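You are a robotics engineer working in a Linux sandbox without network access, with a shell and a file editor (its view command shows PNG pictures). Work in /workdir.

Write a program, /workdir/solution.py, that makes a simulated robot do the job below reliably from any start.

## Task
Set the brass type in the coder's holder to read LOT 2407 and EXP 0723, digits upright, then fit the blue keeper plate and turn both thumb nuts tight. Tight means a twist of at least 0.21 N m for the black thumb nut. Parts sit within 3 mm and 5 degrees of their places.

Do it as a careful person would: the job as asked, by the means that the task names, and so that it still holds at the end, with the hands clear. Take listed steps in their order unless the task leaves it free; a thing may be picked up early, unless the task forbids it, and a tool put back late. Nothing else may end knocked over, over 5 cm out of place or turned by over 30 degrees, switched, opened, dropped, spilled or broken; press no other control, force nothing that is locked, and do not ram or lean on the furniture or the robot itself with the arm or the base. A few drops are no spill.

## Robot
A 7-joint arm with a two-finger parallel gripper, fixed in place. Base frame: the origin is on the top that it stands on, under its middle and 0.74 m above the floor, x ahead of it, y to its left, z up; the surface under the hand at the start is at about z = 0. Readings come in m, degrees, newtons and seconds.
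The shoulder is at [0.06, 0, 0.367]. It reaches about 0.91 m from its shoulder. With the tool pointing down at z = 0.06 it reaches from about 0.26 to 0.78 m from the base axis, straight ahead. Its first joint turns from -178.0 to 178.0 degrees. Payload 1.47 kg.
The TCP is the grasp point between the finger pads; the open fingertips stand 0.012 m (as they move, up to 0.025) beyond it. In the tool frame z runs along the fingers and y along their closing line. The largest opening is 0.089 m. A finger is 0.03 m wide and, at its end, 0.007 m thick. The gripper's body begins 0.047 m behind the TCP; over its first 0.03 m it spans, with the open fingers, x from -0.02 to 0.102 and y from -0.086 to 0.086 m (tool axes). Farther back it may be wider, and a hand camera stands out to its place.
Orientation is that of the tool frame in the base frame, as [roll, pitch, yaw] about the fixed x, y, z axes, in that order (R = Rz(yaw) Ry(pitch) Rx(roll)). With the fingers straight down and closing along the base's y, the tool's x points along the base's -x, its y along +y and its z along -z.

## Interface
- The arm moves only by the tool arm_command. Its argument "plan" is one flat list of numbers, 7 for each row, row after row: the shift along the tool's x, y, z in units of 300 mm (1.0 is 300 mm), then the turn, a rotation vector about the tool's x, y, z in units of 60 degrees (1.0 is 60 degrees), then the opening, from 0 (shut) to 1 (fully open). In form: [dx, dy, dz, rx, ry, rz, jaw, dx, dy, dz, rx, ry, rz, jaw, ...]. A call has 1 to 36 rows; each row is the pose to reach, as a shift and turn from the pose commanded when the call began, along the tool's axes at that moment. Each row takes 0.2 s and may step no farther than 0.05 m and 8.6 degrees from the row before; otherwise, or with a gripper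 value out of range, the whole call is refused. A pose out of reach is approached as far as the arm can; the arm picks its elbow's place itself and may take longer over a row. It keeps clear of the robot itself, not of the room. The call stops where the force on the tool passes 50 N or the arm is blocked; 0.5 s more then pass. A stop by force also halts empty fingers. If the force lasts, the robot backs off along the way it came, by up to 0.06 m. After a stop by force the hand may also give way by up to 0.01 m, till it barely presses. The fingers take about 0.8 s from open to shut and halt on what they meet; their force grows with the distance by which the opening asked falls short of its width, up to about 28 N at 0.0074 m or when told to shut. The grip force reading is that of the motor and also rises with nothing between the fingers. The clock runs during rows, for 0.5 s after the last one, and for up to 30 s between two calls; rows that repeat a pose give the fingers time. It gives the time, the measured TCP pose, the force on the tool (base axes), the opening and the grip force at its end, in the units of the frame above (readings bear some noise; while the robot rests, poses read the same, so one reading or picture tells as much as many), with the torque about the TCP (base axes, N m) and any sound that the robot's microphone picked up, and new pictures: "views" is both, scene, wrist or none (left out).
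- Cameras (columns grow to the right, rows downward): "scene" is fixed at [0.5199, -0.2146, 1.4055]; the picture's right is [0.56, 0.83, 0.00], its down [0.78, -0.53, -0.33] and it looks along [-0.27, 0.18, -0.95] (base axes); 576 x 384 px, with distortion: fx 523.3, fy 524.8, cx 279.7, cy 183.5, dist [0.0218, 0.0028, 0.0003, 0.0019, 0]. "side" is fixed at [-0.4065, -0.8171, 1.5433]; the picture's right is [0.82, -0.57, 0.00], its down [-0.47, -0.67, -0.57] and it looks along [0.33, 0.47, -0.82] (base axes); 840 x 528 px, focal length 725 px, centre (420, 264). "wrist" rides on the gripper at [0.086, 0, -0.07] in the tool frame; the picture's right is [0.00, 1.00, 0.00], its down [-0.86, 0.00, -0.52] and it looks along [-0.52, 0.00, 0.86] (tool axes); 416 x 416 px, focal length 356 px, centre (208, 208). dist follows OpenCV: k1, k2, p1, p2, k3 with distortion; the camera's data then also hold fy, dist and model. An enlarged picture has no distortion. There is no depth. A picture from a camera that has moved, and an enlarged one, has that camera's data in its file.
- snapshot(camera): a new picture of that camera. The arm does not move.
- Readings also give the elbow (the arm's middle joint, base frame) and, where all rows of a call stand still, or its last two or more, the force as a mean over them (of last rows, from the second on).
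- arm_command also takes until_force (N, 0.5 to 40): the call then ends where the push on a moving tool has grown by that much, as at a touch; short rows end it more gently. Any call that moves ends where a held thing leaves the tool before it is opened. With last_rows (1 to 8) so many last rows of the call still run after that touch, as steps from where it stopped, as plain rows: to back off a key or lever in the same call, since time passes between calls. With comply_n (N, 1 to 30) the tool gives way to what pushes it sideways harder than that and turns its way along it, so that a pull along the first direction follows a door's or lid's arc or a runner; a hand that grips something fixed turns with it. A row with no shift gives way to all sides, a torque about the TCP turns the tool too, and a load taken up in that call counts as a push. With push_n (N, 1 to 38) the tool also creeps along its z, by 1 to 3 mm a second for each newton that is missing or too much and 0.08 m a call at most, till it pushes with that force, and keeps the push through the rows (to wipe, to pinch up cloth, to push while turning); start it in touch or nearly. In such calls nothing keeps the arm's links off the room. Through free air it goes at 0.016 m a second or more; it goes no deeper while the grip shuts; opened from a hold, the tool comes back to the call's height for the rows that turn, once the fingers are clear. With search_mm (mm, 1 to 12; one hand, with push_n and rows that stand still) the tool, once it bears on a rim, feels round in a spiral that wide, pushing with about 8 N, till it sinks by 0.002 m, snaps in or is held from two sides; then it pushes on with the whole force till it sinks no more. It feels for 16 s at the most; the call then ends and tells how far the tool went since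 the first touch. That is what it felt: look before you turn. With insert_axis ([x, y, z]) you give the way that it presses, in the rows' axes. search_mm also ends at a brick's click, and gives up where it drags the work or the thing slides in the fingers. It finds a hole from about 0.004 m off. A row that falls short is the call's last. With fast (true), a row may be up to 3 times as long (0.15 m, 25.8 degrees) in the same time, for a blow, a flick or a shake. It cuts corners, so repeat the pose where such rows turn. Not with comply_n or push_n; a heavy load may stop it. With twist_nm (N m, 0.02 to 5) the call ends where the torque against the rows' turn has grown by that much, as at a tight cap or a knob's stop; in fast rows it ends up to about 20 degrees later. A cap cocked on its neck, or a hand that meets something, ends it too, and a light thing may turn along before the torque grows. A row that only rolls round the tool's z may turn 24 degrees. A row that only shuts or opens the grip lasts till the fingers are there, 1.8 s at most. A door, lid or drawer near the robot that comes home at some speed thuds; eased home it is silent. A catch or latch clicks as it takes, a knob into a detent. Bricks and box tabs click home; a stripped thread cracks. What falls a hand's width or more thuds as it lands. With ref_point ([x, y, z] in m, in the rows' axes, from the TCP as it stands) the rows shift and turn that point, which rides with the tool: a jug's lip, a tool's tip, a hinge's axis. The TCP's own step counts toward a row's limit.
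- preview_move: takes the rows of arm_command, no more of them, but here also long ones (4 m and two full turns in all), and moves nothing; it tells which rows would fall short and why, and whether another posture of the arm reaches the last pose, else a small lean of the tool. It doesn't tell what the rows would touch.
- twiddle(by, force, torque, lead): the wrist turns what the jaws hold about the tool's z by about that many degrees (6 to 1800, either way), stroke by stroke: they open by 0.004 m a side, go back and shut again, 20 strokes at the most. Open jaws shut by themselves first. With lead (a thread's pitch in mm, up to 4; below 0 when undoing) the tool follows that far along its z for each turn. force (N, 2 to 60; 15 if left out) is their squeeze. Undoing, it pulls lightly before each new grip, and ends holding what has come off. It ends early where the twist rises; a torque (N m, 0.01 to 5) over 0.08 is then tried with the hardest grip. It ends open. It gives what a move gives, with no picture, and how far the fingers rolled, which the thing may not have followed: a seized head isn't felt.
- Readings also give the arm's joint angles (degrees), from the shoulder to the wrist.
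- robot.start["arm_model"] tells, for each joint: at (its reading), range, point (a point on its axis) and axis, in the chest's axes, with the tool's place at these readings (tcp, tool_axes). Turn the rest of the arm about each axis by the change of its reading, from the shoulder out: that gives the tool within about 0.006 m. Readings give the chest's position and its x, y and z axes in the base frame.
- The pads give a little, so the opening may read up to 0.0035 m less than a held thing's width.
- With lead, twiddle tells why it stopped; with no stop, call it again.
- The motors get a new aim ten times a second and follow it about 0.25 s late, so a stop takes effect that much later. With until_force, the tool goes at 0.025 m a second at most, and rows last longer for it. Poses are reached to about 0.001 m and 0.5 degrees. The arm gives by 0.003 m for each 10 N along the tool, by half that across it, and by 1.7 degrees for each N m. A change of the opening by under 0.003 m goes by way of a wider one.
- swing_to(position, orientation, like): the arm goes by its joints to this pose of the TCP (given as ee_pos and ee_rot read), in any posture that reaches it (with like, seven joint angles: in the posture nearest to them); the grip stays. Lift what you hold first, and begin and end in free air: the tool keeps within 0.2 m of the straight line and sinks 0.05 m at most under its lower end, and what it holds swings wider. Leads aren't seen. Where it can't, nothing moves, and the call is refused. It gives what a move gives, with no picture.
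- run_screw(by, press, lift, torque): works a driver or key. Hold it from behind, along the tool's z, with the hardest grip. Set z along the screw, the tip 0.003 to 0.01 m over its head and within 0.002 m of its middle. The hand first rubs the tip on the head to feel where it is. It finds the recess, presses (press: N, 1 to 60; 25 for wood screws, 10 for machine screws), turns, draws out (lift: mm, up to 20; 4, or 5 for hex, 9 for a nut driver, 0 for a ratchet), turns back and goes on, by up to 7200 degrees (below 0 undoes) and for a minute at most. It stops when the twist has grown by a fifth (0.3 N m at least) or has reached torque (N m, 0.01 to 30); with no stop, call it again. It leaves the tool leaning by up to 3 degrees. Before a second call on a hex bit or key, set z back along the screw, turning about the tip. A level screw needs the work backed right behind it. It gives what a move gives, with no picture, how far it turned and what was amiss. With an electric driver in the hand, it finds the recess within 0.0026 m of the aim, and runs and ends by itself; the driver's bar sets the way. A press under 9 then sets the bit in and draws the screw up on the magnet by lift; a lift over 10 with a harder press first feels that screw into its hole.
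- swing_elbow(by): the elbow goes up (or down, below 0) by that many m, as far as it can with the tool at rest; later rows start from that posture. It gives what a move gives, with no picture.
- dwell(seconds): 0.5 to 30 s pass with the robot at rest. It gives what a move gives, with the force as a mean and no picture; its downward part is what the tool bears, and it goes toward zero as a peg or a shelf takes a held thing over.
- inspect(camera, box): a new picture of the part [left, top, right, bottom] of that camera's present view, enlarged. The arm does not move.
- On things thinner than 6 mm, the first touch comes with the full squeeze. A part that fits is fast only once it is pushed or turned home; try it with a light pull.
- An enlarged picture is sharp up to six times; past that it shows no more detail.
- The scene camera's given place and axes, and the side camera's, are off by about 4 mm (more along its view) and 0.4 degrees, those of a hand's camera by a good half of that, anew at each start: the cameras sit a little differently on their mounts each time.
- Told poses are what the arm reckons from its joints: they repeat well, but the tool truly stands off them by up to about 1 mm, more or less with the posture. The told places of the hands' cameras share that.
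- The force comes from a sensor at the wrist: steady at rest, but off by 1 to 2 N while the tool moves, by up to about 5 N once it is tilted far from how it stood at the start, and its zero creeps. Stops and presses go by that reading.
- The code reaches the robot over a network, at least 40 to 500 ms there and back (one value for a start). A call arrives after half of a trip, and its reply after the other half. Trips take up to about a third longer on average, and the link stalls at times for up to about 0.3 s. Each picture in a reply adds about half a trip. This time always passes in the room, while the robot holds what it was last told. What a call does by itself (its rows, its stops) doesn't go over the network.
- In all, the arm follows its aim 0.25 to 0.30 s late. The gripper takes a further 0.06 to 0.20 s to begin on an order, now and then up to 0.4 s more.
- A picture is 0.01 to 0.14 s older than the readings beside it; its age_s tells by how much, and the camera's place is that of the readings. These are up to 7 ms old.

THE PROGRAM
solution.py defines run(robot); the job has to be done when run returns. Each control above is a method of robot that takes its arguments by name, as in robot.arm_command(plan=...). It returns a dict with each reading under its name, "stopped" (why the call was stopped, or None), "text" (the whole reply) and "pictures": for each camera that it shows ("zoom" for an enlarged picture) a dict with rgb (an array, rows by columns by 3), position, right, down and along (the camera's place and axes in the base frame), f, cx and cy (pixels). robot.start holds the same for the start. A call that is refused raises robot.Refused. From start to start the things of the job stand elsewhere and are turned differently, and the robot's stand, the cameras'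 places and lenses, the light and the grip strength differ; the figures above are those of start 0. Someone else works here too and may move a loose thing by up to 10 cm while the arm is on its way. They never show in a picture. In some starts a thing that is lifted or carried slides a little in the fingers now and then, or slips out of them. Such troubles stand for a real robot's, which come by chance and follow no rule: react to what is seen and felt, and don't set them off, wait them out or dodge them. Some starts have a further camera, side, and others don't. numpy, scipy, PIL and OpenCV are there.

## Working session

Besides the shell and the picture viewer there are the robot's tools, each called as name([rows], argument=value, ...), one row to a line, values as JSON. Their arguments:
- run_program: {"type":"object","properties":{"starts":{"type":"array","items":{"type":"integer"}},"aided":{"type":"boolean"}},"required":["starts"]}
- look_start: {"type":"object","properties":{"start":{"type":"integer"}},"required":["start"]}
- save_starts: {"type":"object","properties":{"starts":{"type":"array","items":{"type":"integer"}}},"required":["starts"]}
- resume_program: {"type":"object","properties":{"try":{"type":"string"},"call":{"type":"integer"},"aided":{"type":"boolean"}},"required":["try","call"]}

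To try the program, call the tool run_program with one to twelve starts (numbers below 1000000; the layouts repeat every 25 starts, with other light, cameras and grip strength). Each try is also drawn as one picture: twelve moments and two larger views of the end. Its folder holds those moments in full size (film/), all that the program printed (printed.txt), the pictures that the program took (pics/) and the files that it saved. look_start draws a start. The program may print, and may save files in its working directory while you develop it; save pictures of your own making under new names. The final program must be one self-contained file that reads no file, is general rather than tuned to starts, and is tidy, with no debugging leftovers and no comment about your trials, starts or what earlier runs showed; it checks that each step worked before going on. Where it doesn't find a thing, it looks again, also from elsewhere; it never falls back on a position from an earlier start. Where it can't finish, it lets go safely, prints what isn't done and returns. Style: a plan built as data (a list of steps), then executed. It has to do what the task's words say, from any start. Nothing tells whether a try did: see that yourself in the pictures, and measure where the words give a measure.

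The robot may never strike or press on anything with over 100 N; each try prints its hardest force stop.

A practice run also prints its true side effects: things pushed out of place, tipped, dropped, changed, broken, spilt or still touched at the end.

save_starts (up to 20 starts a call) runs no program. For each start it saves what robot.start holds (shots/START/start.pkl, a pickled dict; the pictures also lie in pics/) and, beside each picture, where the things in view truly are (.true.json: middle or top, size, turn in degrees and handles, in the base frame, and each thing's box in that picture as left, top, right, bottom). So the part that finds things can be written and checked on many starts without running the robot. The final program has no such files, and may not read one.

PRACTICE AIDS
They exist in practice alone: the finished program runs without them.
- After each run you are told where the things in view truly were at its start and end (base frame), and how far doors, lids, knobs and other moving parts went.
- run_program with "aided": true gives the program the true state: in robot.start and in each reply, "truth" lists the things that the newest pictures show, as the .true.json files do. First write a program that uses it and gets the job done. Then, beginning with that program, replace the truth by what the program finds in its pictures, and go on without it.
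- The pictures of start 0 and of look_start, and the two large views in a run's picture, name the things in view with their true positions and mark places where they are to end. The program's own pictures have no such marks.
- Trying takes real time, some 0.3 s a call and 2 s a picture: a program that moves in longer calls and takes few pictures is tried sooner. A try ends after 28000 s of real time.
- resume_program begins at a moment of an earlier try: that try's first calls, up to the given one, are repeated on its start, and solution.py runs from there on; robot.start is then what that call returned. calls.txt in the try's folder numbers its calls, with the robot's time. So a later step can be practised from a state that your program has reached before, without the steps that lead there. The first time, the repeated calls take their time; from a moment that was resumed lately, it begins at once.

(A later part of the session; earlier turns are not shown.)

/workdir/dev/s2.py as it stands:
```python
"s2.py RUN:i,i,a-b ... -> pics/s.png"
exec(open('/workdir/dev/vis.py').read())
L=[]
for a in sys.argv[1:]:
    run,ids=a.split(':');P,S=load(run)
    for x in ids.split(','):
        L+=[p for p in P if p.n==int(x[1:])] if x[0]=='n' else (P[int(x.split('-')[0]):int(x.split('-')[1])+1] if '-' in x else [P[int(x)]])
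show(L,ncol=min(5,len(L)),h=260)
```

View /workdir/pics/s.png

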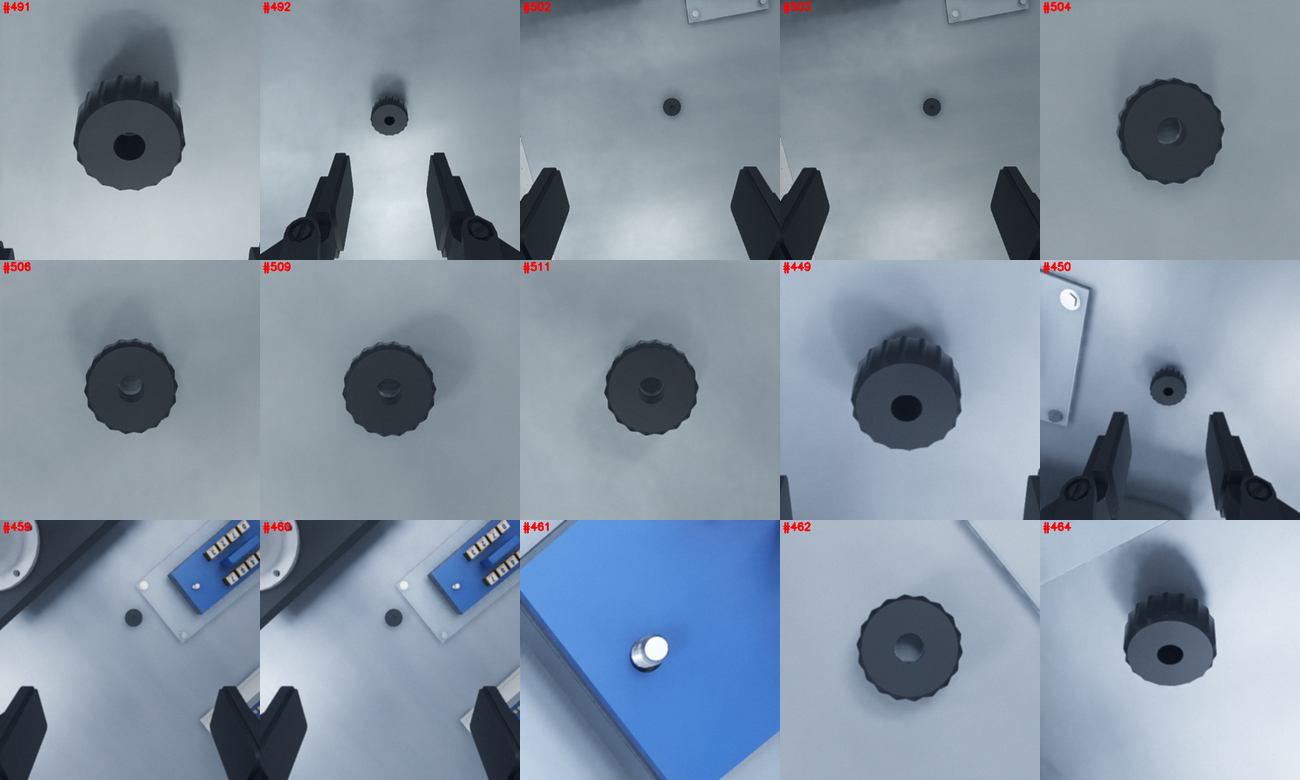

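run_program(starts=[123,124,125,126,127,128,129,130,131,132,133,134])

```text
start 123: the program ran to its end; ended at 929 s after 589 calls; force stops 0; side effects: none; picture: runs/035_start123/film.png
truly, at the start (base frame, m): brass number zero middle [0.49, 0.033, 0.018], turned -3.0 degrees; brass number zero middle [0.307, -0.082, 0.018], turned 168.0 degrees; brass number two middle [0.42, 0.226, 0.018], turned -122.0 degrees; brass number two middle [0.507, 0.092, 0.018], turned -41.0 degrees; brass number three middle [0.265, 0.201, 0.018], turned -130.0 degrees; brass number four middle [0.166, 0.161, 0.018], turned -75.0 degrees; brass number seven middle [0.413, 0.067, 0.022], turned 167.0 degrees; brass number seven middle [0.435, 0.136, 0.018], turned -51.0 degrees; blue keeper plate middle [0.748, -0.358, 0.02], turned -50.0 degrees; black thumb nut middle [0.614, -0.372, 0.01], turned -81.0 degrees; black thumb nut middle [0.469, -0.263, 0.01], turned -37.0 degrees; brass number five middle [0.363, 0.033, 0.022], turned -50.0 degrees; brass number six middle [0.327, -0.004, 0.022], turned -45.0 degrees; brass number one middle [0.368, 0.102, 0.022], turned -41.0 degrees; brass number eight middle [0.294, 0.028, 0.022], turned -47.0 degrees; leaflet middle [0.657, 0.121, 0.133], turned -44.0 degrees
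truly, at the end (base frame, m): brass number zero middle [0.536, -0.113, 0.032], turned -45.0 degrees; brass number zero middle [0.477, -0.121, 0.032], turned -45.0 degrees; brass number two middle [0.502, -0.147, 0.032], turned -45.0 degrees; brass number two middle [0.511, -0.088, 0.032], turned -45.0 degrees; brass number three middle [0.515, -0.159, 0.032], turned -45.0 degrees; brass number four middle [0.523, -0.1, 0.032], turned -45.0 degrees; brass number seven middle [0.549, -0.126, 0.032], turned -45.0 degrees; brass number seven middle [0.489, -0.134, 0.032], turned -45.0 degrees; blue keeper plate middle [0.512, -0.123, 0.05], turned 135.0 degrees; black thumb nut middle [0.564, -0.175, 0.047], turned -15.0 degrees; black thumb nut middle [0.462, -0.073, 0.047], turned -135.0 degrees; leaflet middle [0.657, 0.121, 0.133], turned -44.0 degrees; brass number five middle [0.363, 0.033, 0.022], turned -50.0 degrees; brass number six middle [0.327, -0.004, 0.022], turned -45.0 degrees; brass number eight middle [0.294, 0.028, 0.022], turned -47.0 degrees; brass number one middle [0.368, 0.102, 0.022], turned -41.0 degrees
Setback (set the 2 in place 3 of EXP): the held thing slipped out of the fingers
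Done: the holder reads LOT 2407 and EXP 0723, the plate is on and both nuts are tight.
end; real 1467 cpu 49 pics 120

start 124: the program ran to its end; ended at 1207 s after 671 calls; force stops 0; side effects: none; picture: runs/035_start124/film.png
truly, at the start (base frame, m): brass number zero middle [0.42, 0.344, 0.018], turned -31.0 degrees; brass number zero middle [0.307, 0.333, 0.018], turned 17.0 degrees; brass number two middle [0.385, 0.184, 0.018], turned 7.0 degrees; brass number two middle [0.343, 0.527, 0.018], turned -35.0 degrees; brass number three middle [0.382, 0.101, 0.018], turned -148.0 degrees; brass number four middle [0.413, 0.548, 0.018], turned 51.0 degrees; brass number seven middle [0.302, 0.458, 0.018], turned -120.0 degrees; brass number seven middle [0.172, 0.426, 0.022], turned -13.0 degrees; blue keeper plate middle [0.299, -0.182, 0.02], turned -93.0 degrees; black thumb nut middle [0.339, -0.02, 0.01], turned -130.0 degrees; black thumb nut middle [0.168, -0.168, 0.01], turned 138.0 degrees; leaflet middle [0.559, 0.101, 0.133], turned -92.0 degrees
truly, at the end (base frame, m): brass number zero middle [0.251, 0.177, 0.032], turned -90.0 degrees; brass number zero middle [0.299, 0.141, 0.032], turned -90.0 degrees; brass number two middle [0.299, 0.177, 0.032], turned -90.0 degrees; brass number two middle [0.251, 0.141, 0.032], turned -91.0 degrees; brass number three middle [0.251, 0.123, 0.032], turned -91.0 degrees; brass number four middle [0.299, 0.159, 0.032], turned -90.0 degrees; brass number seven middle [0.251, 0.159, 0.032], turned -90.0 degrees; brass number seven middle [0.299, 0.123, 0.032], turned -90.0 degrees; blue keeper plate middle [0.276, 0.149, 0.05], turned -90.0 degrees; black thumb nut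 middle [0.275, 0.222, 0.047], turned 140.0 degrees; black thumb nut middle [0.275, 0.078, 0.047], turned 56.0 degrees; leaflet middle [0.559, 0.101, 0.133], turned -92.0 degrees; brass number five middle [0.177, 0.347, 0.022], turned -83.0 degrees; brass number six middle [0.126, 0.337, 0.022], turned -78.0 degrees; brass number one middle [0.219, 0.402, 0.022], turned -74.0 degrees; brass number eight middle [0.117, 0.382, 0.022], turned -80.0 degrees
Setback (set the 7 in place 2 of EXP): the type is not in the fingers
Setback (fit the keeper plate): the plate is not in the fingers
Done: the holder reads LOT 2407 and EXP 0723, the plate is on and both nuts are tight.
end; real 1817 cpu 74 pics 138

start 125: the program ran to its end; ended at 1003 s after 575 calls; force stops 0; side effects: none; picture: runs/035_start125/film.png
truly, at the start (base frame, m): brass number zero middle [0.384, 0.064, 0.018], turned 18.0 degrees; brass number zero middle [0.428, 0.217, 0.018], turned 39.0 degrees; brass number two middle [0.387, 0.276, 0.018], turned 99.0 degrees; brass number two middle [0.398, 0.136, 0.018], turned 70.0 degrees; brass number three middle [0.298, 0.241, 0.022], turned 91.0 degrees; brass number four middle [0.371, 0.018, 0.018], turned -76.0 degrees; brass number seven middle [0.168, 0.359, 0.018], turned 137.0 degrees; brass number seven middle [0.122, 0.355, 0.018], turned 85.0 degrees; blue keeper plate middle [0.36, -0.331, 0.02], turned -76.0 degrees; black thumb nut middle [0.382, -0.034, 0.01], turned -38.0 degrees; black thumb nut middle [0.106, -0.317, 0.01], turned -41.0 degrees; leaflet middle [0.55, -0.032, 0.133], turned -90.0 degrees
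truly, at the end (base frame, m): brass number zero middle [0.299, -0.059, 0.032], turned -90.0 degrees; brass number zero middle [0.251, -0.023, 0.032], turned -90.0 degrees; brass number two middle [0.251, -0.059, 0.032], turned -90.0 degrees; brass number two middle [0.299, -0.023, 0.032], turned -90.0 degrees; brass number three middle [0.251, -0.077, 0.032], turned -90.0 degrees; brass number four middle [0.299, -0.041, 0.032], turned -90.0 degrees; brass number seven middle [0.299, -0.077, 0.032], turned -90.0 degrees; brass number seven middle [0.251, -0.041, 0.032], turned -90.0 degrees; blue keeper plate middle [0.275, -0.05, 0.05], turned -90.0 degrees; black thumb nut middle [0.275, 0.022, 0.047], turned -67.0 degrees; black thumb nut middle [0.275, -0.122, 0.047], turned -110.0 degrees; leaflet middle [0.55, -0.032, 0.133], turned -90.0 degrees; brass number five middle [0.266, 0.15, 0.022], turned -93.0 degrees; brass number six middle [0.214, 0.149, 0.022], turned -88.0 degrees; brass number one middle [0.317, 0.198, 0.022], turned -84.0 degrees; brass number eight middle [0.213, 0.195, 0.022], turned -90.0 degrees
Done: the holder reads LOT 2407 and EXP 0723, the plate is on and both nuts are tight.
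end; real 1638 cpu 56 pics 100

start 126: the program ran to its end; ended at 1257 s after 664 calls; force stops 0; side effects: none; picture: runs/035_start126/film.png
truly, at the start (base frame, m): brass number zero middle [0.255, 0.053, 0.018], turned -46.0 degrees; brass number zero middle [0.619, -0.072, 0.018], turned 99.0 degrees; brass number two middle [0.461, 0.146, 0.018], turned 95.0 degrees; brass number two middle [0.438, 0.244, 0.018], turned 111.0 degrees; brass number three middle [0.255, -0.055, 0.018], turned -81.0 degrees; brass number four middle [0.479, -0.029, 0.022], turned -135.0 degrees; brass number seven middle [0.351, 0.096, 0.022], turned 131.0 degrees; brass number seven middle [0.447, -0.259, 0.018], turned 63.0 degrees; blue keeper plate middle [0.765, -0.407, 0.02], turned 138.0 degrees; black thumb nut middle [0.621, -0.476, 0.01], turned -163.0 degrees; black thumb nut middle [0.551, -0.487, 0.01], turned -12.0 degrees; brass number six middle [0.397, -0.075, 0.022], turned -45.0 degrees; brass number eight middle [0.365, -0.042, 0.022], turned -47.0 degrees; brass number five middle [0.434, -0.038, 0.022], turned -50.0 degrees; blue type tray middle [0.385, 0.011, 0.007], turned -45.0 degrees; brass number one middle [0.438, 0.031, 0.022], turned -41.0 degrees
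truly, at the end (base frame, m): brass number zero middle [0.548, -0.192, 0.032], turned -45.0 degrees; brass number zero middle [0.606, -0.184, 0.032], turned -45.0 degrees; brass number two middle [0.573, -0.218, 0.032], turned -45.0 degrees; brass number two middle [0.582, -0.158, 0.032], turned -45.0 degrees; brass number three middle [0.585, -0.23, 0.032], turned -45.0 degrees; brass number four middle [0.594, -0.171, 0.032], turned -45.0 degrees; brass number seven middle [0.56, -0.205, 0.032], turned -45.0 degrees; brass number seven middle [0.62, -0.197, 0.032], turned -45.0 degrees; blue keeper plate middle [0.584, -0.195, 0.05], turned -45.0 degrees; black thumb nut middle [0.532, -0.143, 0.047], turned -24.0 degrees; black thumb nut middle [0.634, -0.245, 0.047], turned -93.0 degrees; leaflet middle [0.751, 0.031, 0.133], turned -48.0 degrees; brass number five middle [0.434, -0.038, 0.022], turned -50.0 degrees; brass number six middle [0.397, -0.075, 0.022], turned -45.0 degrees; brass number eight middle [0.365, -0.042, 0.022], turned -47.0 degrees; brass number one middle [0.438, 0.031, 0.022], turned -41.0 degrees
Setback (set the 2 in place 1 of LOT): the held thing slipped out of the fingers
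Done: the holder reads LOT 2407 and EXP 0723, the plate is on and both nuts are tight.
end; real 1988 cpu 92 pics 138

start 127: the program ran to its end; ended at 1146 s after 630 calls; force stops 0; side effects: none; picture: runs/035_start127/film.png
truly, at the start (base frame, m): brass number zero middle [0.668, -0.354, 0.018], turned -23.0 degrees; brass number zero middle [0.606, -0.332, 0.018], turned 95.0 degrees; brass number two middle [0.364, -0.178, 0.018], turned 89.0 degrees; brass number two middle [0.741, -0.35, 0.018], turned 127.0 degrees; brass number three middle [0.522, -0.209, 0.022], turned -163.0 degrees; brass number four middle [0.246, -0.431, 0.018], turned 38.0 degrees; brass number seven middle [0.801, -0.157, 0.018], turned 78.0 degrees; brass number seven middle [0.358, -0.399, 0.018], turned 139.0 degrees; blue keeper plate middle [0.009, -0.258, 0.02], turned -141.0 degrees; black thumb nut middle [0.202, -0.135, 0.01], turned -33.0 degrees; black thumb nut middle [0.25, -0.371, 0.01], turned 22.0 degrees; brass number six middle [0.52, -0.123, 0.022], turned -168.0 degrees; brass number five middle [0.53, -0.174, 0.022], turned -173.0 degrees; brass number eight middle [0.565, -0.113, 0.022], turned -170.0 degrees; brass number one middle [0.586, -0.215, 0.022], turned -164.0 degrees; blue type tray middle [0.598, -0.16, 0.007], turned -168.0 degrees
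truly, at the end (base frame, m): brass number zero middle [0.377, -0.251, 0.032], turned -179.0 degrees; brass number zero middle [0.341, -0.299, 0.032], turned 179.0 degrees; brass number two middle [0.377, -0.299, 0.032], turned 180.0 degrees; brass number two middle [0.341, -0.251, 0.032], turned -180.0 degrees; brass number three middle [0.323, -0.251, 0.032], turned 179.0 degrees; brass number four middle [0.359, -0.299, 0.032], turned 180.0 degrees; brass number seven middle [0.359, -0.251, 0.032], turned -180.0 degrees; brass number seven middle [0.323, -0.299, 0.032], turned 180.0 degrees; blue keeper plate middle [0.349, -0.275, 0.05], turned 180.0 degrees; black thumb nut middle [0.278, -0.275, 0.047], turned -166.0 degrees; black thumb nut middle [0.422, -0.275, 0.047], turned 84.0 degrees; leaflet middle [0.293, -0.561, 0.133], turned -179.0 degrees; brass number five middle [0.53, -0.174, 0.022], turned -173.0 degrees; brass number six middle [0.52, -0.123, 0.022], turned -168.0 degrees; brass number one middle [0.586, -0.215, 0.022], turned -164.0 degrees; brass number eight middle [0.565, -0.113, 0.022], turned -170.0 degrees
Setback (tighten the right thumb nut): the nut is not in the fingers
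Done: the holder reads LOT 2407 and EXP 0723, the plate is on and both nuts are tight.
end; real 1805 cpu 79 pics 116

start 128: the program ran to its end; ended at 1126 s after 669 calls; force stops 0; side effects: none; picture: runs/035_start128/film.png
truly, at the start (base frame, m): brass number zero middle [0.42, -0.168, 0.018], turned 158.0 degrees; brass number zero middle [0.111, 0.238, 0.018], turned 113.0 degrees; brass number two middle [0.418, 0.177, 0.018], turned 12.0 degrees; brass number two middle [0.169, 0.023, 0.018], turned -108.0 degrees; brass number three middle [0.356, 0.204, 0.022], turned -54.0 degrees; brass number four middle [0.31, 0.301, 0.018], turned 144.0 degrees; brass number seven middle [0.424, -0.019, 0.018], turned 178.0 degrees; brass number seven middle [0.156, -0.044, 0.018], turned -33.0 degrees; blue keeper plate middle [0.483, -0.453, 0.02], turned -173.0 degrees; black thumb nut middle [0.18, -0.445, 0.01], turned 30.0 degrees; black thumb nut middle [0.116, -0.298, 0.01], turned -149.0 degrees; leaflet middle [0.562, -0.134, 0.133], turned -88.0 degrees; brass number five middle [0.319, 0.083, 0.022], turned -92.0 degrees; brass number six middle [0.267, 0.081, 0.022], turned -87.0 degrees
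truly, at the end (base frame, m): brass number zero middle [0.299, -0.159, 0.032], turned -90.0 degrees; brass number zero middle [0.251, -0.123, 0.032], turned -89.0 degrees; brass number two middle [0.251, -0.159, 0.032], turned -90.0 degrees; brass number two middle [0.299, -0.123, 0.032], turned -90.0 degrees; brass number three middle [0.251, -0.177, 0.032], turned -90.0 degrees; brass number four middle [0.299, -0.141, 0.032], turned -90.0 degrees; brass number seven middle [0.299, -0.177, 0.032], turned -90.0 degrees; brass number seven middle [0.251, -0.141, 0.032], turned -90.0 degrees; blue keeper plate middle [0.276, -0.15, 0.05], turned -90.0 degrees; black thumb nut middle [0.275, -0.222, 0.047], turned -43.0 degrees; black thumb nut middle [0.275, -0.078, 0.047], turned -58.0 degrees; leaflet middle [0.562, -0.134, 0.133], turned -88.0 degrees; brass number six middle [0.267, 0.081, 0.022], turned -87.0 degrees; brass number five middle [0.319, 0.083, 0.022], turned -92.0 degrees; brass number eight middle [0.265, 0.127, 0.022], turned -89.0 degrees; brass number one middle [0.368, 0.132, 0.022], turned -83.0 degrees
Setback (make room to take the 0 in place 3 of LOT): the type is not quite where it was
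Setback (make room to take the 0 in place 3 of LOT): the type is not quite where it was
Setback (make room to take the 7 in place 4 of LOT): the type is not quite where it was
Done: the holder reads LOT 2407 and EXP 0723, the plate is on and both nuts are tight.
end; real 1729 cpu 78 pics 127

start 129: the program ran to its end; ended at 970 s after 587 calls; force stops 0; side effects: none; picture: runs/035_start129/film.png
truly, at the start (base frame, m): brass number zero middle [0.421, 0.022, 0.018], turned 21.0 degrees; brass number zero middle [0.235, 0.231, 0.022], turned -93.0 degrees; brass number two middle [0.123, 0.312, 0.018], turned -16.0 degrees; brass number two middle [0.336, 0.138, 0.022], turned -98.0 degrees; brass number three middle [0.31, 0.424, 0.018], turned 10.0 degrees; brass number four middle [0.377, 0.027, 0.018], turned -46.0 degrees; brass number seven middle [0.394, 0.412, 0.018], turned 30.0 degrees; brass number seven middle [0.408, 0.14, 0.018], turned 41.0 degrees; blue keeper plate middle [0.222, -0.412, 0.02], turned 29.0 degrees; black thumb nut middle [0.097, -0.287, 0.01], turned 29.0 degrees; black thumb nut middle [0.381, -0.159, 0.01], turned -20.0 degrees; leaflet middle [0.547, 0.085, 0.133], turned -90.0 degrees; brass number one middle [0.335, 0.194, 0.022], turned -84.0 degrees; brass number five middle [0.284, 0.146, 0.022], turned -93.0 degrees; blue type tray middle [0.282, 0.215, 0.007], turned -88.0 degrees; brass number eight middle [0.231, 0.191, 0.022], turned -90.0 degrees
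truly, at the end (base frame, m): brass number zero middle [0.299, -0.059, 0.032], turned -90.0 degrees; brass number zero middle [0.251, -0.023, 0.032], turned -90.0 degrees; brass number two middle [0.251, -0.059, 0.032], turned -90.0 degrees; brass number two middle [0.299, -0.023, 0.032], turned -90.0 degrees; brass number three middle [0.251, -0.077, 0.032], turned -90.0 degrees; brass number four middle [0.299, -0.041, 0.032], turned -90.0 degrees; brass number seven middle [0.251, -0.041, 0.032], turned -90.0 degrees; brass number seven middle [0.299, -0.077, 0.032], turned -89.0 degrees; blue keeper plate middle [0.276, -0.051, 0.05], turned 90.0 degrees; black thumb nut middle [0.275, -0.122, 0.047], turned 137.0 degrees; black thumb nut middle [0.275, 0.022, 0.047], turned 93.0 degrees; brass number five middle [0.284, 0.146, 0.022], turned -93.0 degrees; brass number six middle [0.232, 0.145, 0.022], turned -88.0 degrees; leaflet middle [0.547, 0.085, 0.133], turned -90.0 degrees; brass number eight middle [0.231, 0.191, 0.022], turned -90.0 degrees; brass number one middle [0.335, 0.194, 0.022], turned -84.0 degrees
Done: the holder reads LOT 2407 and EXP 0723, the plate is on and both nuts are tight.
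end; real 1553 cpu 51 pics 93

start 130: the program ran to its end; ended at 1106 s after 597 calls; force stops 0; side effects: none; picture: runs/035_start130/film.png
truly, at the start (base frame, m): brass number zero middle [0.737, -0.337, 0.018], turned 45.0 degrees; brass number zero middle [0.441, -0.324, 0.022], turned 105.0 degrees; brass number two middle [0.67, -0.146, 0.018], turned 16.0 degrees; brass number two middle [0.498, -0.421, 0.018], turned 73.0 degrees; brass number three middle [0.547, -0.428, 0.018], turned 97.0 degrees; brass number four middle [0.262, -0.408, 0.018], turned -107.0 degrees; brass number seven middle [0.597, -0.13, 0.018], turned 37.0 degrees; brass number seven middle [0.354, -0.386, 0.018], turned -118.0 degrees; blue keeper plate middle [-0.001, -0.318, 0.02], turned -42.0 degrees; black thumb nut middle [0.202, -0.019, 0.01], turned 52.0 degrees; black thumb nut middle [0.127, -0.194, 0.01], turned 69.0 degrees; brass number six middle [0.46, -0.217, 0.022], turned -178.0 degrees; brass number eight middle [0.506, -0.215, 0.022], turned -180.0 degrees; brass number five middle [0.462, -0.269, 0.022], turned 177.0 degrees; brass number one middle [0.51, -0.319, 0.022], turned -174.0 degrees; blue type tray middle [0.531, -0.266, 0.007], turned -178.0 degrees
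truly, at the end (base frame, m): brass number zero middle [0.277, -0.251, 0.032], turned 180.0 degrees; brass number zero middle [0.241, -0.299, 0.032], turned 180.0 degrees; brass number two middle [0.241, -0.251, 0.032], turned -180.0 degrees; brass number two middle [0.277, -0.299, 0.032], turned 180.0 degrees; brass number three middle [0.223, -0.251, 0.032], turned 180.0 degrees; brass number four middle [0.259, -0.299, 0.032], turned -180.0 degrees; brass number seven middle [0.259, -0.251, 0.032], turned 180.0 degrees; brass number seven middle [0.223, -0.299, 0.032], turned 180.0 degrees; blue keeper plate middle [0.25, -0.275, 0.05], turned 0.0 degrees; black thumb nut middle [0.178, -0.275, 0.047], turned 63.0 degrees; black thumb nut middle [0.322, -0.275, 0.047], turned 109.0 degrees; leaflet middle [0.233, -0.56, 0.133], turned 180.0 degrees; brass number five middle [0.462, -0.269, 0.022], turned 177.0 degrees; brass number six middle [0.46, -0.217, 0.022], turned -178.0 degrees; brass number eight middle [0.506, -0.215, 0.022], turned -180.0 degrees; brass number one middle [0.51, -0.319, 0.022], turned -174.0 degrees
Done: the holder reads LOT 2407 and EXP 0723, the plate is on and both nuts are tight.
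end; real 1738 cpu 71 pics 118

start 131: the program ran to its end; ended at 940 s after 573 calls; force stops 0; side effects: none; picture: runs/035_start131/film.png
truly, at the start (base frame, m): brass number zero middle [0.224, 0.713, 0.018], turned 22.0 degrees; brass number zero middle [0.405, 0.6, 0.018], turned -117.0 degrees; brass number two middle [0.378, 0.201, 0.018], turned 69.0 degrees; brass number two middle [0.092, 0.582, 0.018], turned -92.0 degrees; brass number three middle [0.135, 0.316, 0.018], turned 60.0 degrees; brass number four middle [0.368, 0.266, 0.018], turned 157.0 degrees; brass number seven middle [0.422, 0.307, 0.018], turned -92.0 degrees; brass number seven middle [0.417, 0.381, 0.018], turned 29.0 degrees; blue keeper plate middle [0.312, -0.082, 0.02], turned 152.0 degrees; black thumb nut middle [0.35, 0.073, 0.01], turned 60.0 degrees; black thumb nut middle [0.214, 0.032, 0.01], turned 69.0 degrees; brass number five middle [0.28, 0.466, 0.022], turned -95.0 degrees; brass number six middle [0.228, 0.466, 0.022], turned -90.0 degrees; brass number one middle [0.332, 0.512, 0.022], turned -86.0 degrees; brass number eight middle [0.228, 0.512, 0.022], turned -92.0 degrees; leaflet middle [0.557, 0.291, 0.133], turned -87.0 degrees
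truly, at the end (base frame, m): brass number zero middle [0.251, 0.277, 0.032], turned -90.0 degrees; brass number zero middle [0.299, 0.241, 0.032], turned -90.0 degrees; brass number two middle [0.299, 0.277, 0.032], turned -90.0 degrees; brass number two middle [0.251, 0.241, 0.032], turned -90.0 degrees; brass number three middle [0.251, 0.223, 0.032], turned -90.0 degrees; brass number four middle [0.299, 0.259, 0.032], turned -90.0 degrees; brass number seven middle [0.299, 0.223, 0.032], turned -90.0 degrees; brass number seven middle [0.251, 0.259, 0.032], turned -90.0 degrees; blue keeper plate middle [0.276, 0.249, 0.05], turned 90.0 degrees; black thumb nut middle [0.275, 0.322, 0.047], turned 134.0 degrees; black thumb nut middle [0.275, 0.178, 0.047], turned -169.0 degrees; leaflet middle [0.557, 0.291, 0.133], turned -87.0 degrees; brass number five middle [0.28, 0.466, 0.022], turned -95.0 degrees; brass number six middle [0.228, 0.466, 0.022], turned -90.0 degrees; brass number eight middle [0.228, 0.512, 0.022], turned -92.0 degrees; brass number one middle [0.332, 0.512, 0.022], turned -86.0 degrees
Setback (set the 2 in place 3 of EXP): the held thing slipped out of the fingers
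Done: the holder reads LOT 2407 and EXP 0723, the plate is on and both nuts are tight.
end; real 1447 cpu 43 pics 110

start 132: the program ran to its end; ended at 1251 s after 695 calls; force stops 0; side effects: none; picture: runs/035_start132/film.png
truly, at the start (base frame, m): brass number zero middle [0.77, 0.102, 0.018], turned -107.0 degrees; brass number zero middle [0.685, 0.186, 0.018], turned 16.0 degrees; brass number two middle [0.683, 0.133, 0.018], turned -61.0 degrees; brass number two middle [0.826, 0.147, 0.018], turned 144.0 degrees; brass number three middle [0.612, 0.281, 0.022], turned -24.0 degrees; brass number four middle [0.52, -0.061, 0.018], turned 112.0 degrees; brass number seven middle [0.617, 0.379, 0.022], turned -93.0 degrees; brass number seven middle [0.758, 0.371, 0.018], turned -93.0 degrees; blue keeper plate middle [0.186, -0.297, 0.02], turned -68.0 degrees; black thumb nut middle [0.218, -0.025, 0.01], turned 124.0 degrees; black thumb nut middle [0.358, 0.101, 0.01], turned -50.0 degrees; brass number five middle [0.529, 0.246, 0.022], turned -137.0 degrees; brass number six middle [0.49, 0.281, 0.022], turned -132.0 degrees; brass number one middle [0.598, 0.245, 0.022], turned -128.0 degrees; leaflet middle [0.631, -0.146, 0.133], turned -138.0 degrees; brass number eight middle [0.522, 0.315, 0.022], turned -134.0 degrees
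truly, at the end (base frame, m): brass number zero middle [0.444, 0.089, 0.032], turned -135.0 degrees; brass number zero middle [0.452, 0.03, 0.032], turned -135.0 degrees; brass number two middle [0.418, 0.064, 0.032], turned -135.0 degrees; brass number two middle [0.478, 0.055, 0.032], turned -135.0 degrees; brass number three middle [0.406, 0.051, 0.032], turned -135.0 degrees; brass number four middle [0.465, 0.042, 0.032], turned -135.0 degrees; brass number seven middle [0.44, 0.017, 0.032], turned -135.0 degrees; brass number seven middle [0.431, 0.076, 0.032], turned -135.0 degrees; blue keeper plate middle [0.442, 0.052, 0.05], turned -135.0 degrees; black thumb nut middle [0.391, 0.002, 0.047], turned 110.0 degrees; black thumb nut middle [0.493, 0.104, 0.047], turned 56.0 degrees; leaflet middle [0.631, -0.146, 0.133], turned -138.0 degrees; brass number five middle [0.529, 0.246, 0.022], turned -137.0 degrees; brass number six middle [0.49, 0.281, 0.022], turned -132.0 degrees; brass number one middle [0.598, 0.245, 0.022], turned -128.0 degrees; brass number eight middle [0.522, 0.315, 0.022], turned -134.0 degrees
Setback (set the 2 in place 1 of LOT): the type does not sit in the fingers as it should
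Done: the holder reads LOT 2407 and EXP 0723, the plate is on and both nuts are tight.
end; real 1883 cpu 95 pics 142

start 133: the program ran to its end; ended at 931 s after 564 calls; force stops 0; side effects: none; picture: runs/035_start133/film.png
truly, at the start (base frame, m): brass number zero middle [0.214, 0.279, 0.018], turned 104.0 degrees; brass number zero middle [0.196, -0.061, 0.018], turned 110.0 degrees; brass number two middle [0.38, -0.172, 0.018], turned -128.0 degrees; brass number two middle [0.405, 0.192, 0.018], turned 119.0 degrees; brass number three middle [0.306, 0.001, 0.018], turned 101.0 degrees; brass number four middle [0.215, 0.185, 0.022], turned -56.0 degrees; brass number seven middle [0.486, 0.179, 0.018], turned -131.0 degrees; brass number seven middle [0.404, -0.075, 0.018], turned -20.0 degrees; blue keeper plate middle [0.298, -0.497, 0.02], turned 112.0 degrees; black thumb nut middle [0.368, -0.283, 0.01], turned 146.0 degrees; black thumb nut middle [0.167, -0.471, 0.01], turned 23.0 degrees; leaflet middle [0.541, -0.2, 0.133], turned -87.0 degrees
truly, at the end (base frame, m): brass number zero middle [0.251, -0.123, 0.032], turned -90.0 degrees; brass number zero middle [0.299, -0.159, 0.032], turned -91.0 degrees; brass number two middle [0.299, -0.123, 0.032], turned -90.0 degrees; brass number two middle [0.251, -0.159, 0.032], turned -91.0 degrees; brass number three middle [0.251, -0.177, 0.032], turned -90.0 degrees; brass number four middle [0.299, -0.141, 0.032], turned -90.0 degrees; brass number seven middle [0.251, -0.141, 0.032], turned -90.0 degrees; brass number seven middle [0.299, -0.177, 0.032], turned -91.0 degrees; blue keeper plate middle [0.275, -0.15, 0.05], turned 90.0 degrees; black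 thumb nut middle [0.275, -0.078, 0.047], turned 82.0 degrees; black thumb nut middle [0.275, -0.222, 0.047], turned -67.0 degrees; leaflet middle [0.541, -0.2, 0.133], turned -87.0 degrees; brass number five middle [0.28, 0.066, 0.022], turned -95.0 degrees; brass number six middle [0.228, 0.066, 0.022], turned -90.0 degrees; brass number eight middle [0.228, 0.112, 0.022], turned -92.0 degrees; brass number one middle [0.332, 0.112, 0.022], turned -86.0 degrees
Setback (make room to take the 0 in place 3 of LOT): the held thing slipped out of the fingers
Done: the holder reads LOT 2407 and EXP 0723, the plate is on and both nuts are tight.
end; real 1514 cpu 42 pics 100

start 134: the program ran to its end; ended at 1017 s after 621 calls; force stops 0; side effects: none; picture: runs/035_start134/film.png
truly, at the start (base frame, m): brass number zero middle [0.647, 0.172, 0.022], turned -65.0 degrees; brass number zero middle [0.563, -0.017, 0.018], turned -121.0 degrees; brass number two middle [0.658, 0.448, 0.018], turned -125.0 degrees; brass number two middle [0.603, 0.177, 0.022], turned 84.0 degrees; brass number three middle [0.477, 0.236, 0.018], turned -94.0 degrees; brass number four middle [0.852, 0.255, 0.018], turned 36.0 degrees; brass number seven middle [0.648, 0.093, 0.018], turned -153.0 degrees; brass number seven middle [0.574, 0.053, 0.018], turned 151.0 degrees; blue keeper plate middle [0.326, -0.274, 0.02], turned 16.0 degrees; black thumb nut middle [0.172, -0.007, 0.01], turned -106.0 degrees; black thumb nut middle [0.257, -0.123, 0.01], turned -60.0 degrees; leaflet middle [0.658, -0.123, 0.133], turned -138.0 degrees; brass number five middle [0.593, 0.221, 0.022], turned -140.0 degrees
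truly, at the end (base frame, m): brass number zero middle [0.444, 0.089, 0.032], turned -135.0 degrees; brass number zero middle [0.453, 0.029, 0.032], turned -135.0 degrees; brass number two middle [0.419, 0.064, 0.032], turned -135.0 degrees; brass number two middle [0.478, 0.055, 0.032], turned -135.0 degrees; brass number three middle [0.406, 0.051, 0.032], turned -135.0 degrees; brass number four middle [0.465, 0.042, 0.032], turned -135.0 degrees; brass number seven middle [0.431, 0.076, 0.032], turned -135.0 degrees; brass number seven middle [0.439, 0.017, 0.032], turned -135.0 degrees; blue keeper plate middle [0.442, 0.053, 0.05], turned 45.0 degrees; black thumb nut middle [0.391, 0.002, 0.047], turned 101.0 degrees; black thumb nut middle [0.493, 0.104, 0.047], turned -97.0 degrees; leaflet middle [0.658, -0.123, 0.133], turned -138.0 degrees; brass number five middle [0.593, 0.221, 0.022], turned -140.0 degrees; brass number six middle [0.556, 0.257, 0.022], turned -135.0 degrees; brass number one middle [0.662, 0.216, 0.022], turned -131.0 degrees; brass number eight middle [0.588, 0.29, 0.022], turned -137.0 degrees
Setback (tighten the right thumb nut): the nut is not in the fingers
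Done: the holder reads LOT 2407 and EXP 0723, the plate is on and both nuts are tight.
end; real 1578 cpu 62 pics 139
```

```bash
cd /workdir; for s in 132; do echo "--- $s"; grep -B12 -A14 "Setback" runs/035_start$s/trace.txt | cut -c1-200; done; echo; grep -B3 -A3 "Setback" runs/035_start128/trace.txt | cut -c1-200;  grep -h wrench runs/035_*/trace.txt | awk '{printf "%s ", $4}'; echo; grep -h "FAILED\|GONE\|DRAGGED\|search" runs/03[45]_*/trace.txt | cut -c1-150 | head -30
```

```text
--- 132
96s #61 confirm type 7 7 [-0.8 -0.8  0. ] r[0.  0.  0.2]
105s #66 took type 7 True (150, 'aside', 'awk', np.int64(0)) w 0.0139 q5 -30
117s #73 == make room to take the 0 in place 1 of EXP
120s #79 review [484.3 424.   18. ] [('t', '6', 0), ('t', '7', 0), ('t', '8', 0), ('t', '7', 0)]
120s #79 == make room to take the 7 in place 2 of EXP
120s #79 == make room to take the 2 in place 3 of EXP
120s #79 == make room to take the 3 in place 4 of EXP
120s #79 == set the 2 in place 1 of LOT
128s #83 confirm type 2 2 [-1.2 -0.7  0. ] r[ 0.   0.  -0.1]
138s #89 took type 2 True (180, '', 'awk', np.int64(0)) w 0.0139 q5 1
141s #92   holder [-0.  -0.7  0.1] r[-0. -0. -0.]
141s #93   measure type None FAILED pic 41
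141s #93 >> Setback (set the 2 in place 1 of LOT): the type does not sit in the fingers as it should
170s #109 study type [484.   84.5  48. ] [('t', None, array([484.2,  84.2,  39.9]), [0.0, 0.99, -0.1])] pic 48
170s #109 review [477.9  54.7  18. ] [('n', None, 0), ('t', '4', 0), ('t', None, 96)]
186s #113 confirm type None None [0. 0. 0.] r[0. 0. 0.]
195s #119 took type None True (90, 'aside', 'awk', np.int64(0)) w 0.036 q5 -13
227s #139 study type [554.4  -0.3  18. ] [('t', None, array([554.7,  -0.9,   9.8]), [0.0, 0.99, -0.1])] pic 58
227s #139 review [555.   -1.1  18. ] [('t', '4', 0), ('t', None, 96)]
240s #144 confirm type 2 2 [0.3 0.5 0. ] r[ 0.   0.  -0.2]
251s #151 took type 2 True (150, '', 'awk', np.int64(0)) w 0.0139 q5 -32
257s #154   holder [0.  0.4 0. ] r[ 0. -0. -0.]
257s #155   measure type 2 [ 0.2  0.1 -1.5] r[0.  0.6 0.2] pic 62
264s #158   pressed [-0.5  0.  -1.1] r[-0.2 -0.1  0.1] F [-0.3, -0.8, 0.6] [0.13, 0.0, 0.06] q5 110
269s #162   measure type 2 [-1.9 -0.2 -0.2] r[-0.   2.7 -0.4] pic 63
269s #162 == set the 4 in place 2 of LOT
273s #166 confirm type 4 4 [-1.   0.1  0. ] r[0.  0.  0.2]

131s #90 == make room to take the 0 in place 3 of LOT
145s #95 confirm type 0 GONE
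145s #95 took type 0 False (170, 'aside', 'awk', np.int64(0)) w 0.0271 q5 149
145s #95 >> Setback (make room to take the 0 in place 3 of LOT): the type is not quite where it was
148s #96 swing off by 10 [ 70.  -5.  10. 143.  77.  18. -56.] [ 60.  -5.  20. 144.  78.  19. -57.]
153s #101 review [109.4 237.2  18. ] [('t', '0', 0)]
165s #105 confirm type 0 0 [-0.3 -0.2  0. ] r[0.  0.  0.2]
165s #105 took type 0 False (160, 'aside', 'awk', np.int64(0)) w 0.0271 q5 -13
165s #105 >> Setback (make room to take the 0 in place 3 of LOT): the type is not quite where it was
174s #109 confirm type 0 0 [0.6 0.  0. ] r[ 0.   0.  -0.2]
186s #119 took type 0 True (170, 'aside', 'awk', np.int64(0)) w 0.014 q5 -5
195s #125 == make room to take the 7 in place 4 of LOT
200s #130 review [ 87.8 318.8  18. ] [('t', '0', 0)]
216s #134 confirm type 7 GONE
216s #134 took type 7 False (160, 'aside', 'awk', np.int64(0)) w 0.0271 q5 -151
216s #134 >> Setback (make room to take the 7 in place 4 of LOT): the type is not quite where it was
224s #141 review [155.5 -43.3  18. ] [('t', '7', 0)]
242s #148 confirm type 7 7 [-0.1  0.2  0. ] r[ 0.   0.  -0.2]
250s #153 took type 7 True (140, 'aside', 'awk', np.int64(0)) w 0.014 q5 -148
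0.34 0.36 0.4 0.5 0.4 0.37 0.35 0.38 0.38 0.39 0.35 0.37 0.37 0.35 0.46 0.34 0.35 0.36 0.36 0.34 0.41 0.34 0.35 0.39 
216s #140 CALL arm_command search stopped in row 2: it sank and bears again, or is held from t [] F [0.0, 0.3, 0.7] [-0.02, 0.07, 0.0] w 0.0139 None [
266s #168 CALL arm_command search  [] F [-0.6, 4.3, 2.9] [0.16, 0.02, -0.06] w 0.0139 None [299.8 -67.7  59.1] y-89.5 l179.3 [-18   9   4 171   9   0 
305s #195 CALL arm_command search stopped in row 2: it sank and bears again, or is held from t [] F [-0.1, 0.0, 1.4] [-0.1, 0.06, 0.01] w 0.0139 None 
350s #226 CALL arm_command search stopped in row 2: it sank and bears again, or is held from t [] F [0.2, -0.9, 1.3] [-0.05, -0.05, 0.02] w 0.0139 Non
390s #250 CALL arm_command search stopped in row 2: it sank and bears again, or is held from t [] F [-0.7, 0.4, 1.5] [0.01, -0.05, 0.02] w 0.0139 None
470s #299 CALL arm_command search stopped in row 2: it sank and bears again, or is held from t [] F [-0.5, 2.1, 0.8] [0.0, -0.03, 0.04] w 0.0139 None 
270s #167 CALL arm_command search  [] F [-8.1, 0.2, 9.7] [0.07, 0.22, 0.18] w 0.0141 None [ 541.7 -118.1   59.5] y-46.3 l178.9 [-13  34  -1 121   1  2
364s #233 CALL arm_command search stopped in row 2: it sank and bears again, or is held from t [] F [-0.3, -0.1, 1.2] [0.03, 0.04, 0.01] w 0.0141 None
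417s #260 CALL arm_command search  [] F [-7.9, 2.3, 9.8] [0.09, 0.29, 0.17] w 0.0141 None [ 507.4 -152.1   59.9] y-45.6 l178.7 [-18  31  -1 126   2  2
467s #286 CALL arm_command search stopped in row 2: it sank and bears again, or is held from t [] F [0.1, 0.4, 0.4] [0.03, 0.03, -0.01] w 0.0141 None 
195s #144 CALL arm_command search stopped in row 2: it sank and bears again, or is held from t [] F [0.4, -0.2, 0.4] [-0.06, -0.01, 0.0] w 0.0139 None
232s #171 CALL arm_command search stopped in row 2: it sank and bears again, or is held from t [] F [0.5, -0.1, 0.4] [-0.04, 0.0, 0.0] w 0.0139 None [
311s #221 CALL arm_command search stopped in row 2: it sank and bears again, or is held from t [] F [-0.5, 0.7, 0.3] [-0.07, 0.0, 0.02] w 0.0139 None 
343s #244 CALL arm_command search stopped in row 2: it sank and bears again, or is held from t [] F [0.5, 0.0, 0.1] [0.01, -0.01, 0.0] w 0.0139 None [
189s #144 CALL arm_command search stopped in row 2: it sank and bears again, or is held from t [] F [-0.3, -0.2, 1.2] [-0.01, 0.02, 0.01] w 0.0139 Non
301s #223 CALL arm_command search stopped in row 2: it sank and bears again, or is held from t [] F [-0.5, 0.2, 0.8] [-0.02, -0.03, 0.01] w 0.0139 Non
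148s #120 CALL arm_command search stopped in row 2: it sank and bears again, or is held from t [] F [-0.4, 0.2, 1.1] [-0.06, 0.0, 0.0] w 0.0139 None [
240s #186 CALL arm_command search  [] F [-4.2, -3.3, 8.3] [-0.06, 0.21, 0.16] w 0.0139 None [499.  201.   59.6] y-1.1 l179.3 [ 25  32   0 124   1  25 
267s #211 CALL arm_command search stopped in row 2: it sank and bears again, or is held from t [] F [-0.2, -0.3, 0.2] [-0.02, 0.01, 0.0] w 0.0139 None
226s #155 CALL arm_command search stopped in row 2: it sank and bears again, or is held from t [] F [0.4, 0.6, 0.3] [-0.04, 0.07, 0.0] w 0.0139 None [
292s #204 CALL arm_command search stopped in row 2: it sank and bears again, or is held from t [] F [-0.3, 0.4, 0.7] [-0.03, 0.02, 0.0] w 0.0139 None 
390s #270 CALL arm_command search  [] F [-2.0, 2.8, 8.9] [0.08, 0.2, 0.06] w 0.0139 None [ 494.6 -210.7   59.4] y-45.6 l179.7 [-24  32  -2 125   3  24
423s #296 CALL arm_command search stopped in row 2: it sank and bears again, or is held from t [] F [-0.2, -0.1, 1.0] [-0.04, 0.08, 0.0] w 0.0139 None
228s #145 CALL arm_command search stopped in row 2: it sank and bears again, or is held from t [] F [0.9, -1.1, 0.1] [-0.09, -0.08, 0.02] w 0.014 None
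198s #146 CALL arm_command search stopped in row 2: it sank and bears again, or is held from t [] F [0.3, 0.7, 0.3] [-0.03, 0.04, 0.0] w 0.0139 None [
300s #221 CALL arm_command search stopped in row 2: it sank and bears again, or is held from t [] F [0.0, 0.4, 0.9] [-0.02, 0.04, 0.0] w 0.0139 None [
346s #247 CALL arm_command search stopped in row 2: it sank and bears again, or is held from t [] F [-2.6, 0.7, -0.2] [-0.04, 0.04, 0.04] w 0.0139 Non
408s #302 confirm nut None GONE
251s #154 CALL arm_command search stopped in row 2: it sank and bears again, or is held from t [] F [-0.5, 0.1, 0.9] [-0.03, 0.01, 0.0] w 0.014 None [
224s #129 CALL arm_command search  [] F [-0.9, 0.6, 6.3] [0.03, 0.1, 0.05] w 0.014 None [460.   37.7  60.2] y43.9 l179.7 [  6  23   0 142   0  16 -38]
```

```bash
cd /workdir; sed -n '86,100p' runs/035_start132/calls.txt; python3 -W ignore dev/s2.py 035_start132:40-48 035_start128:n94,n95,n133,n134
```

```text
86 132.8 s arm_command
87 134.8 s arm_command
88 136.1 s arm_command
89 137.8 s arm_command
90 139.5 s swing_to
91 141.2 s swing_to
92 141.4 s inspect
93 141.7 s inspect
94 143.0 s arm_command
95 143.9 s arm_command
96 146.0 s swing_to
97 147.7 s arm_command
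98 148.0 s snapshot
99 148.7 s snapshot
100 149.2 s inspect
```

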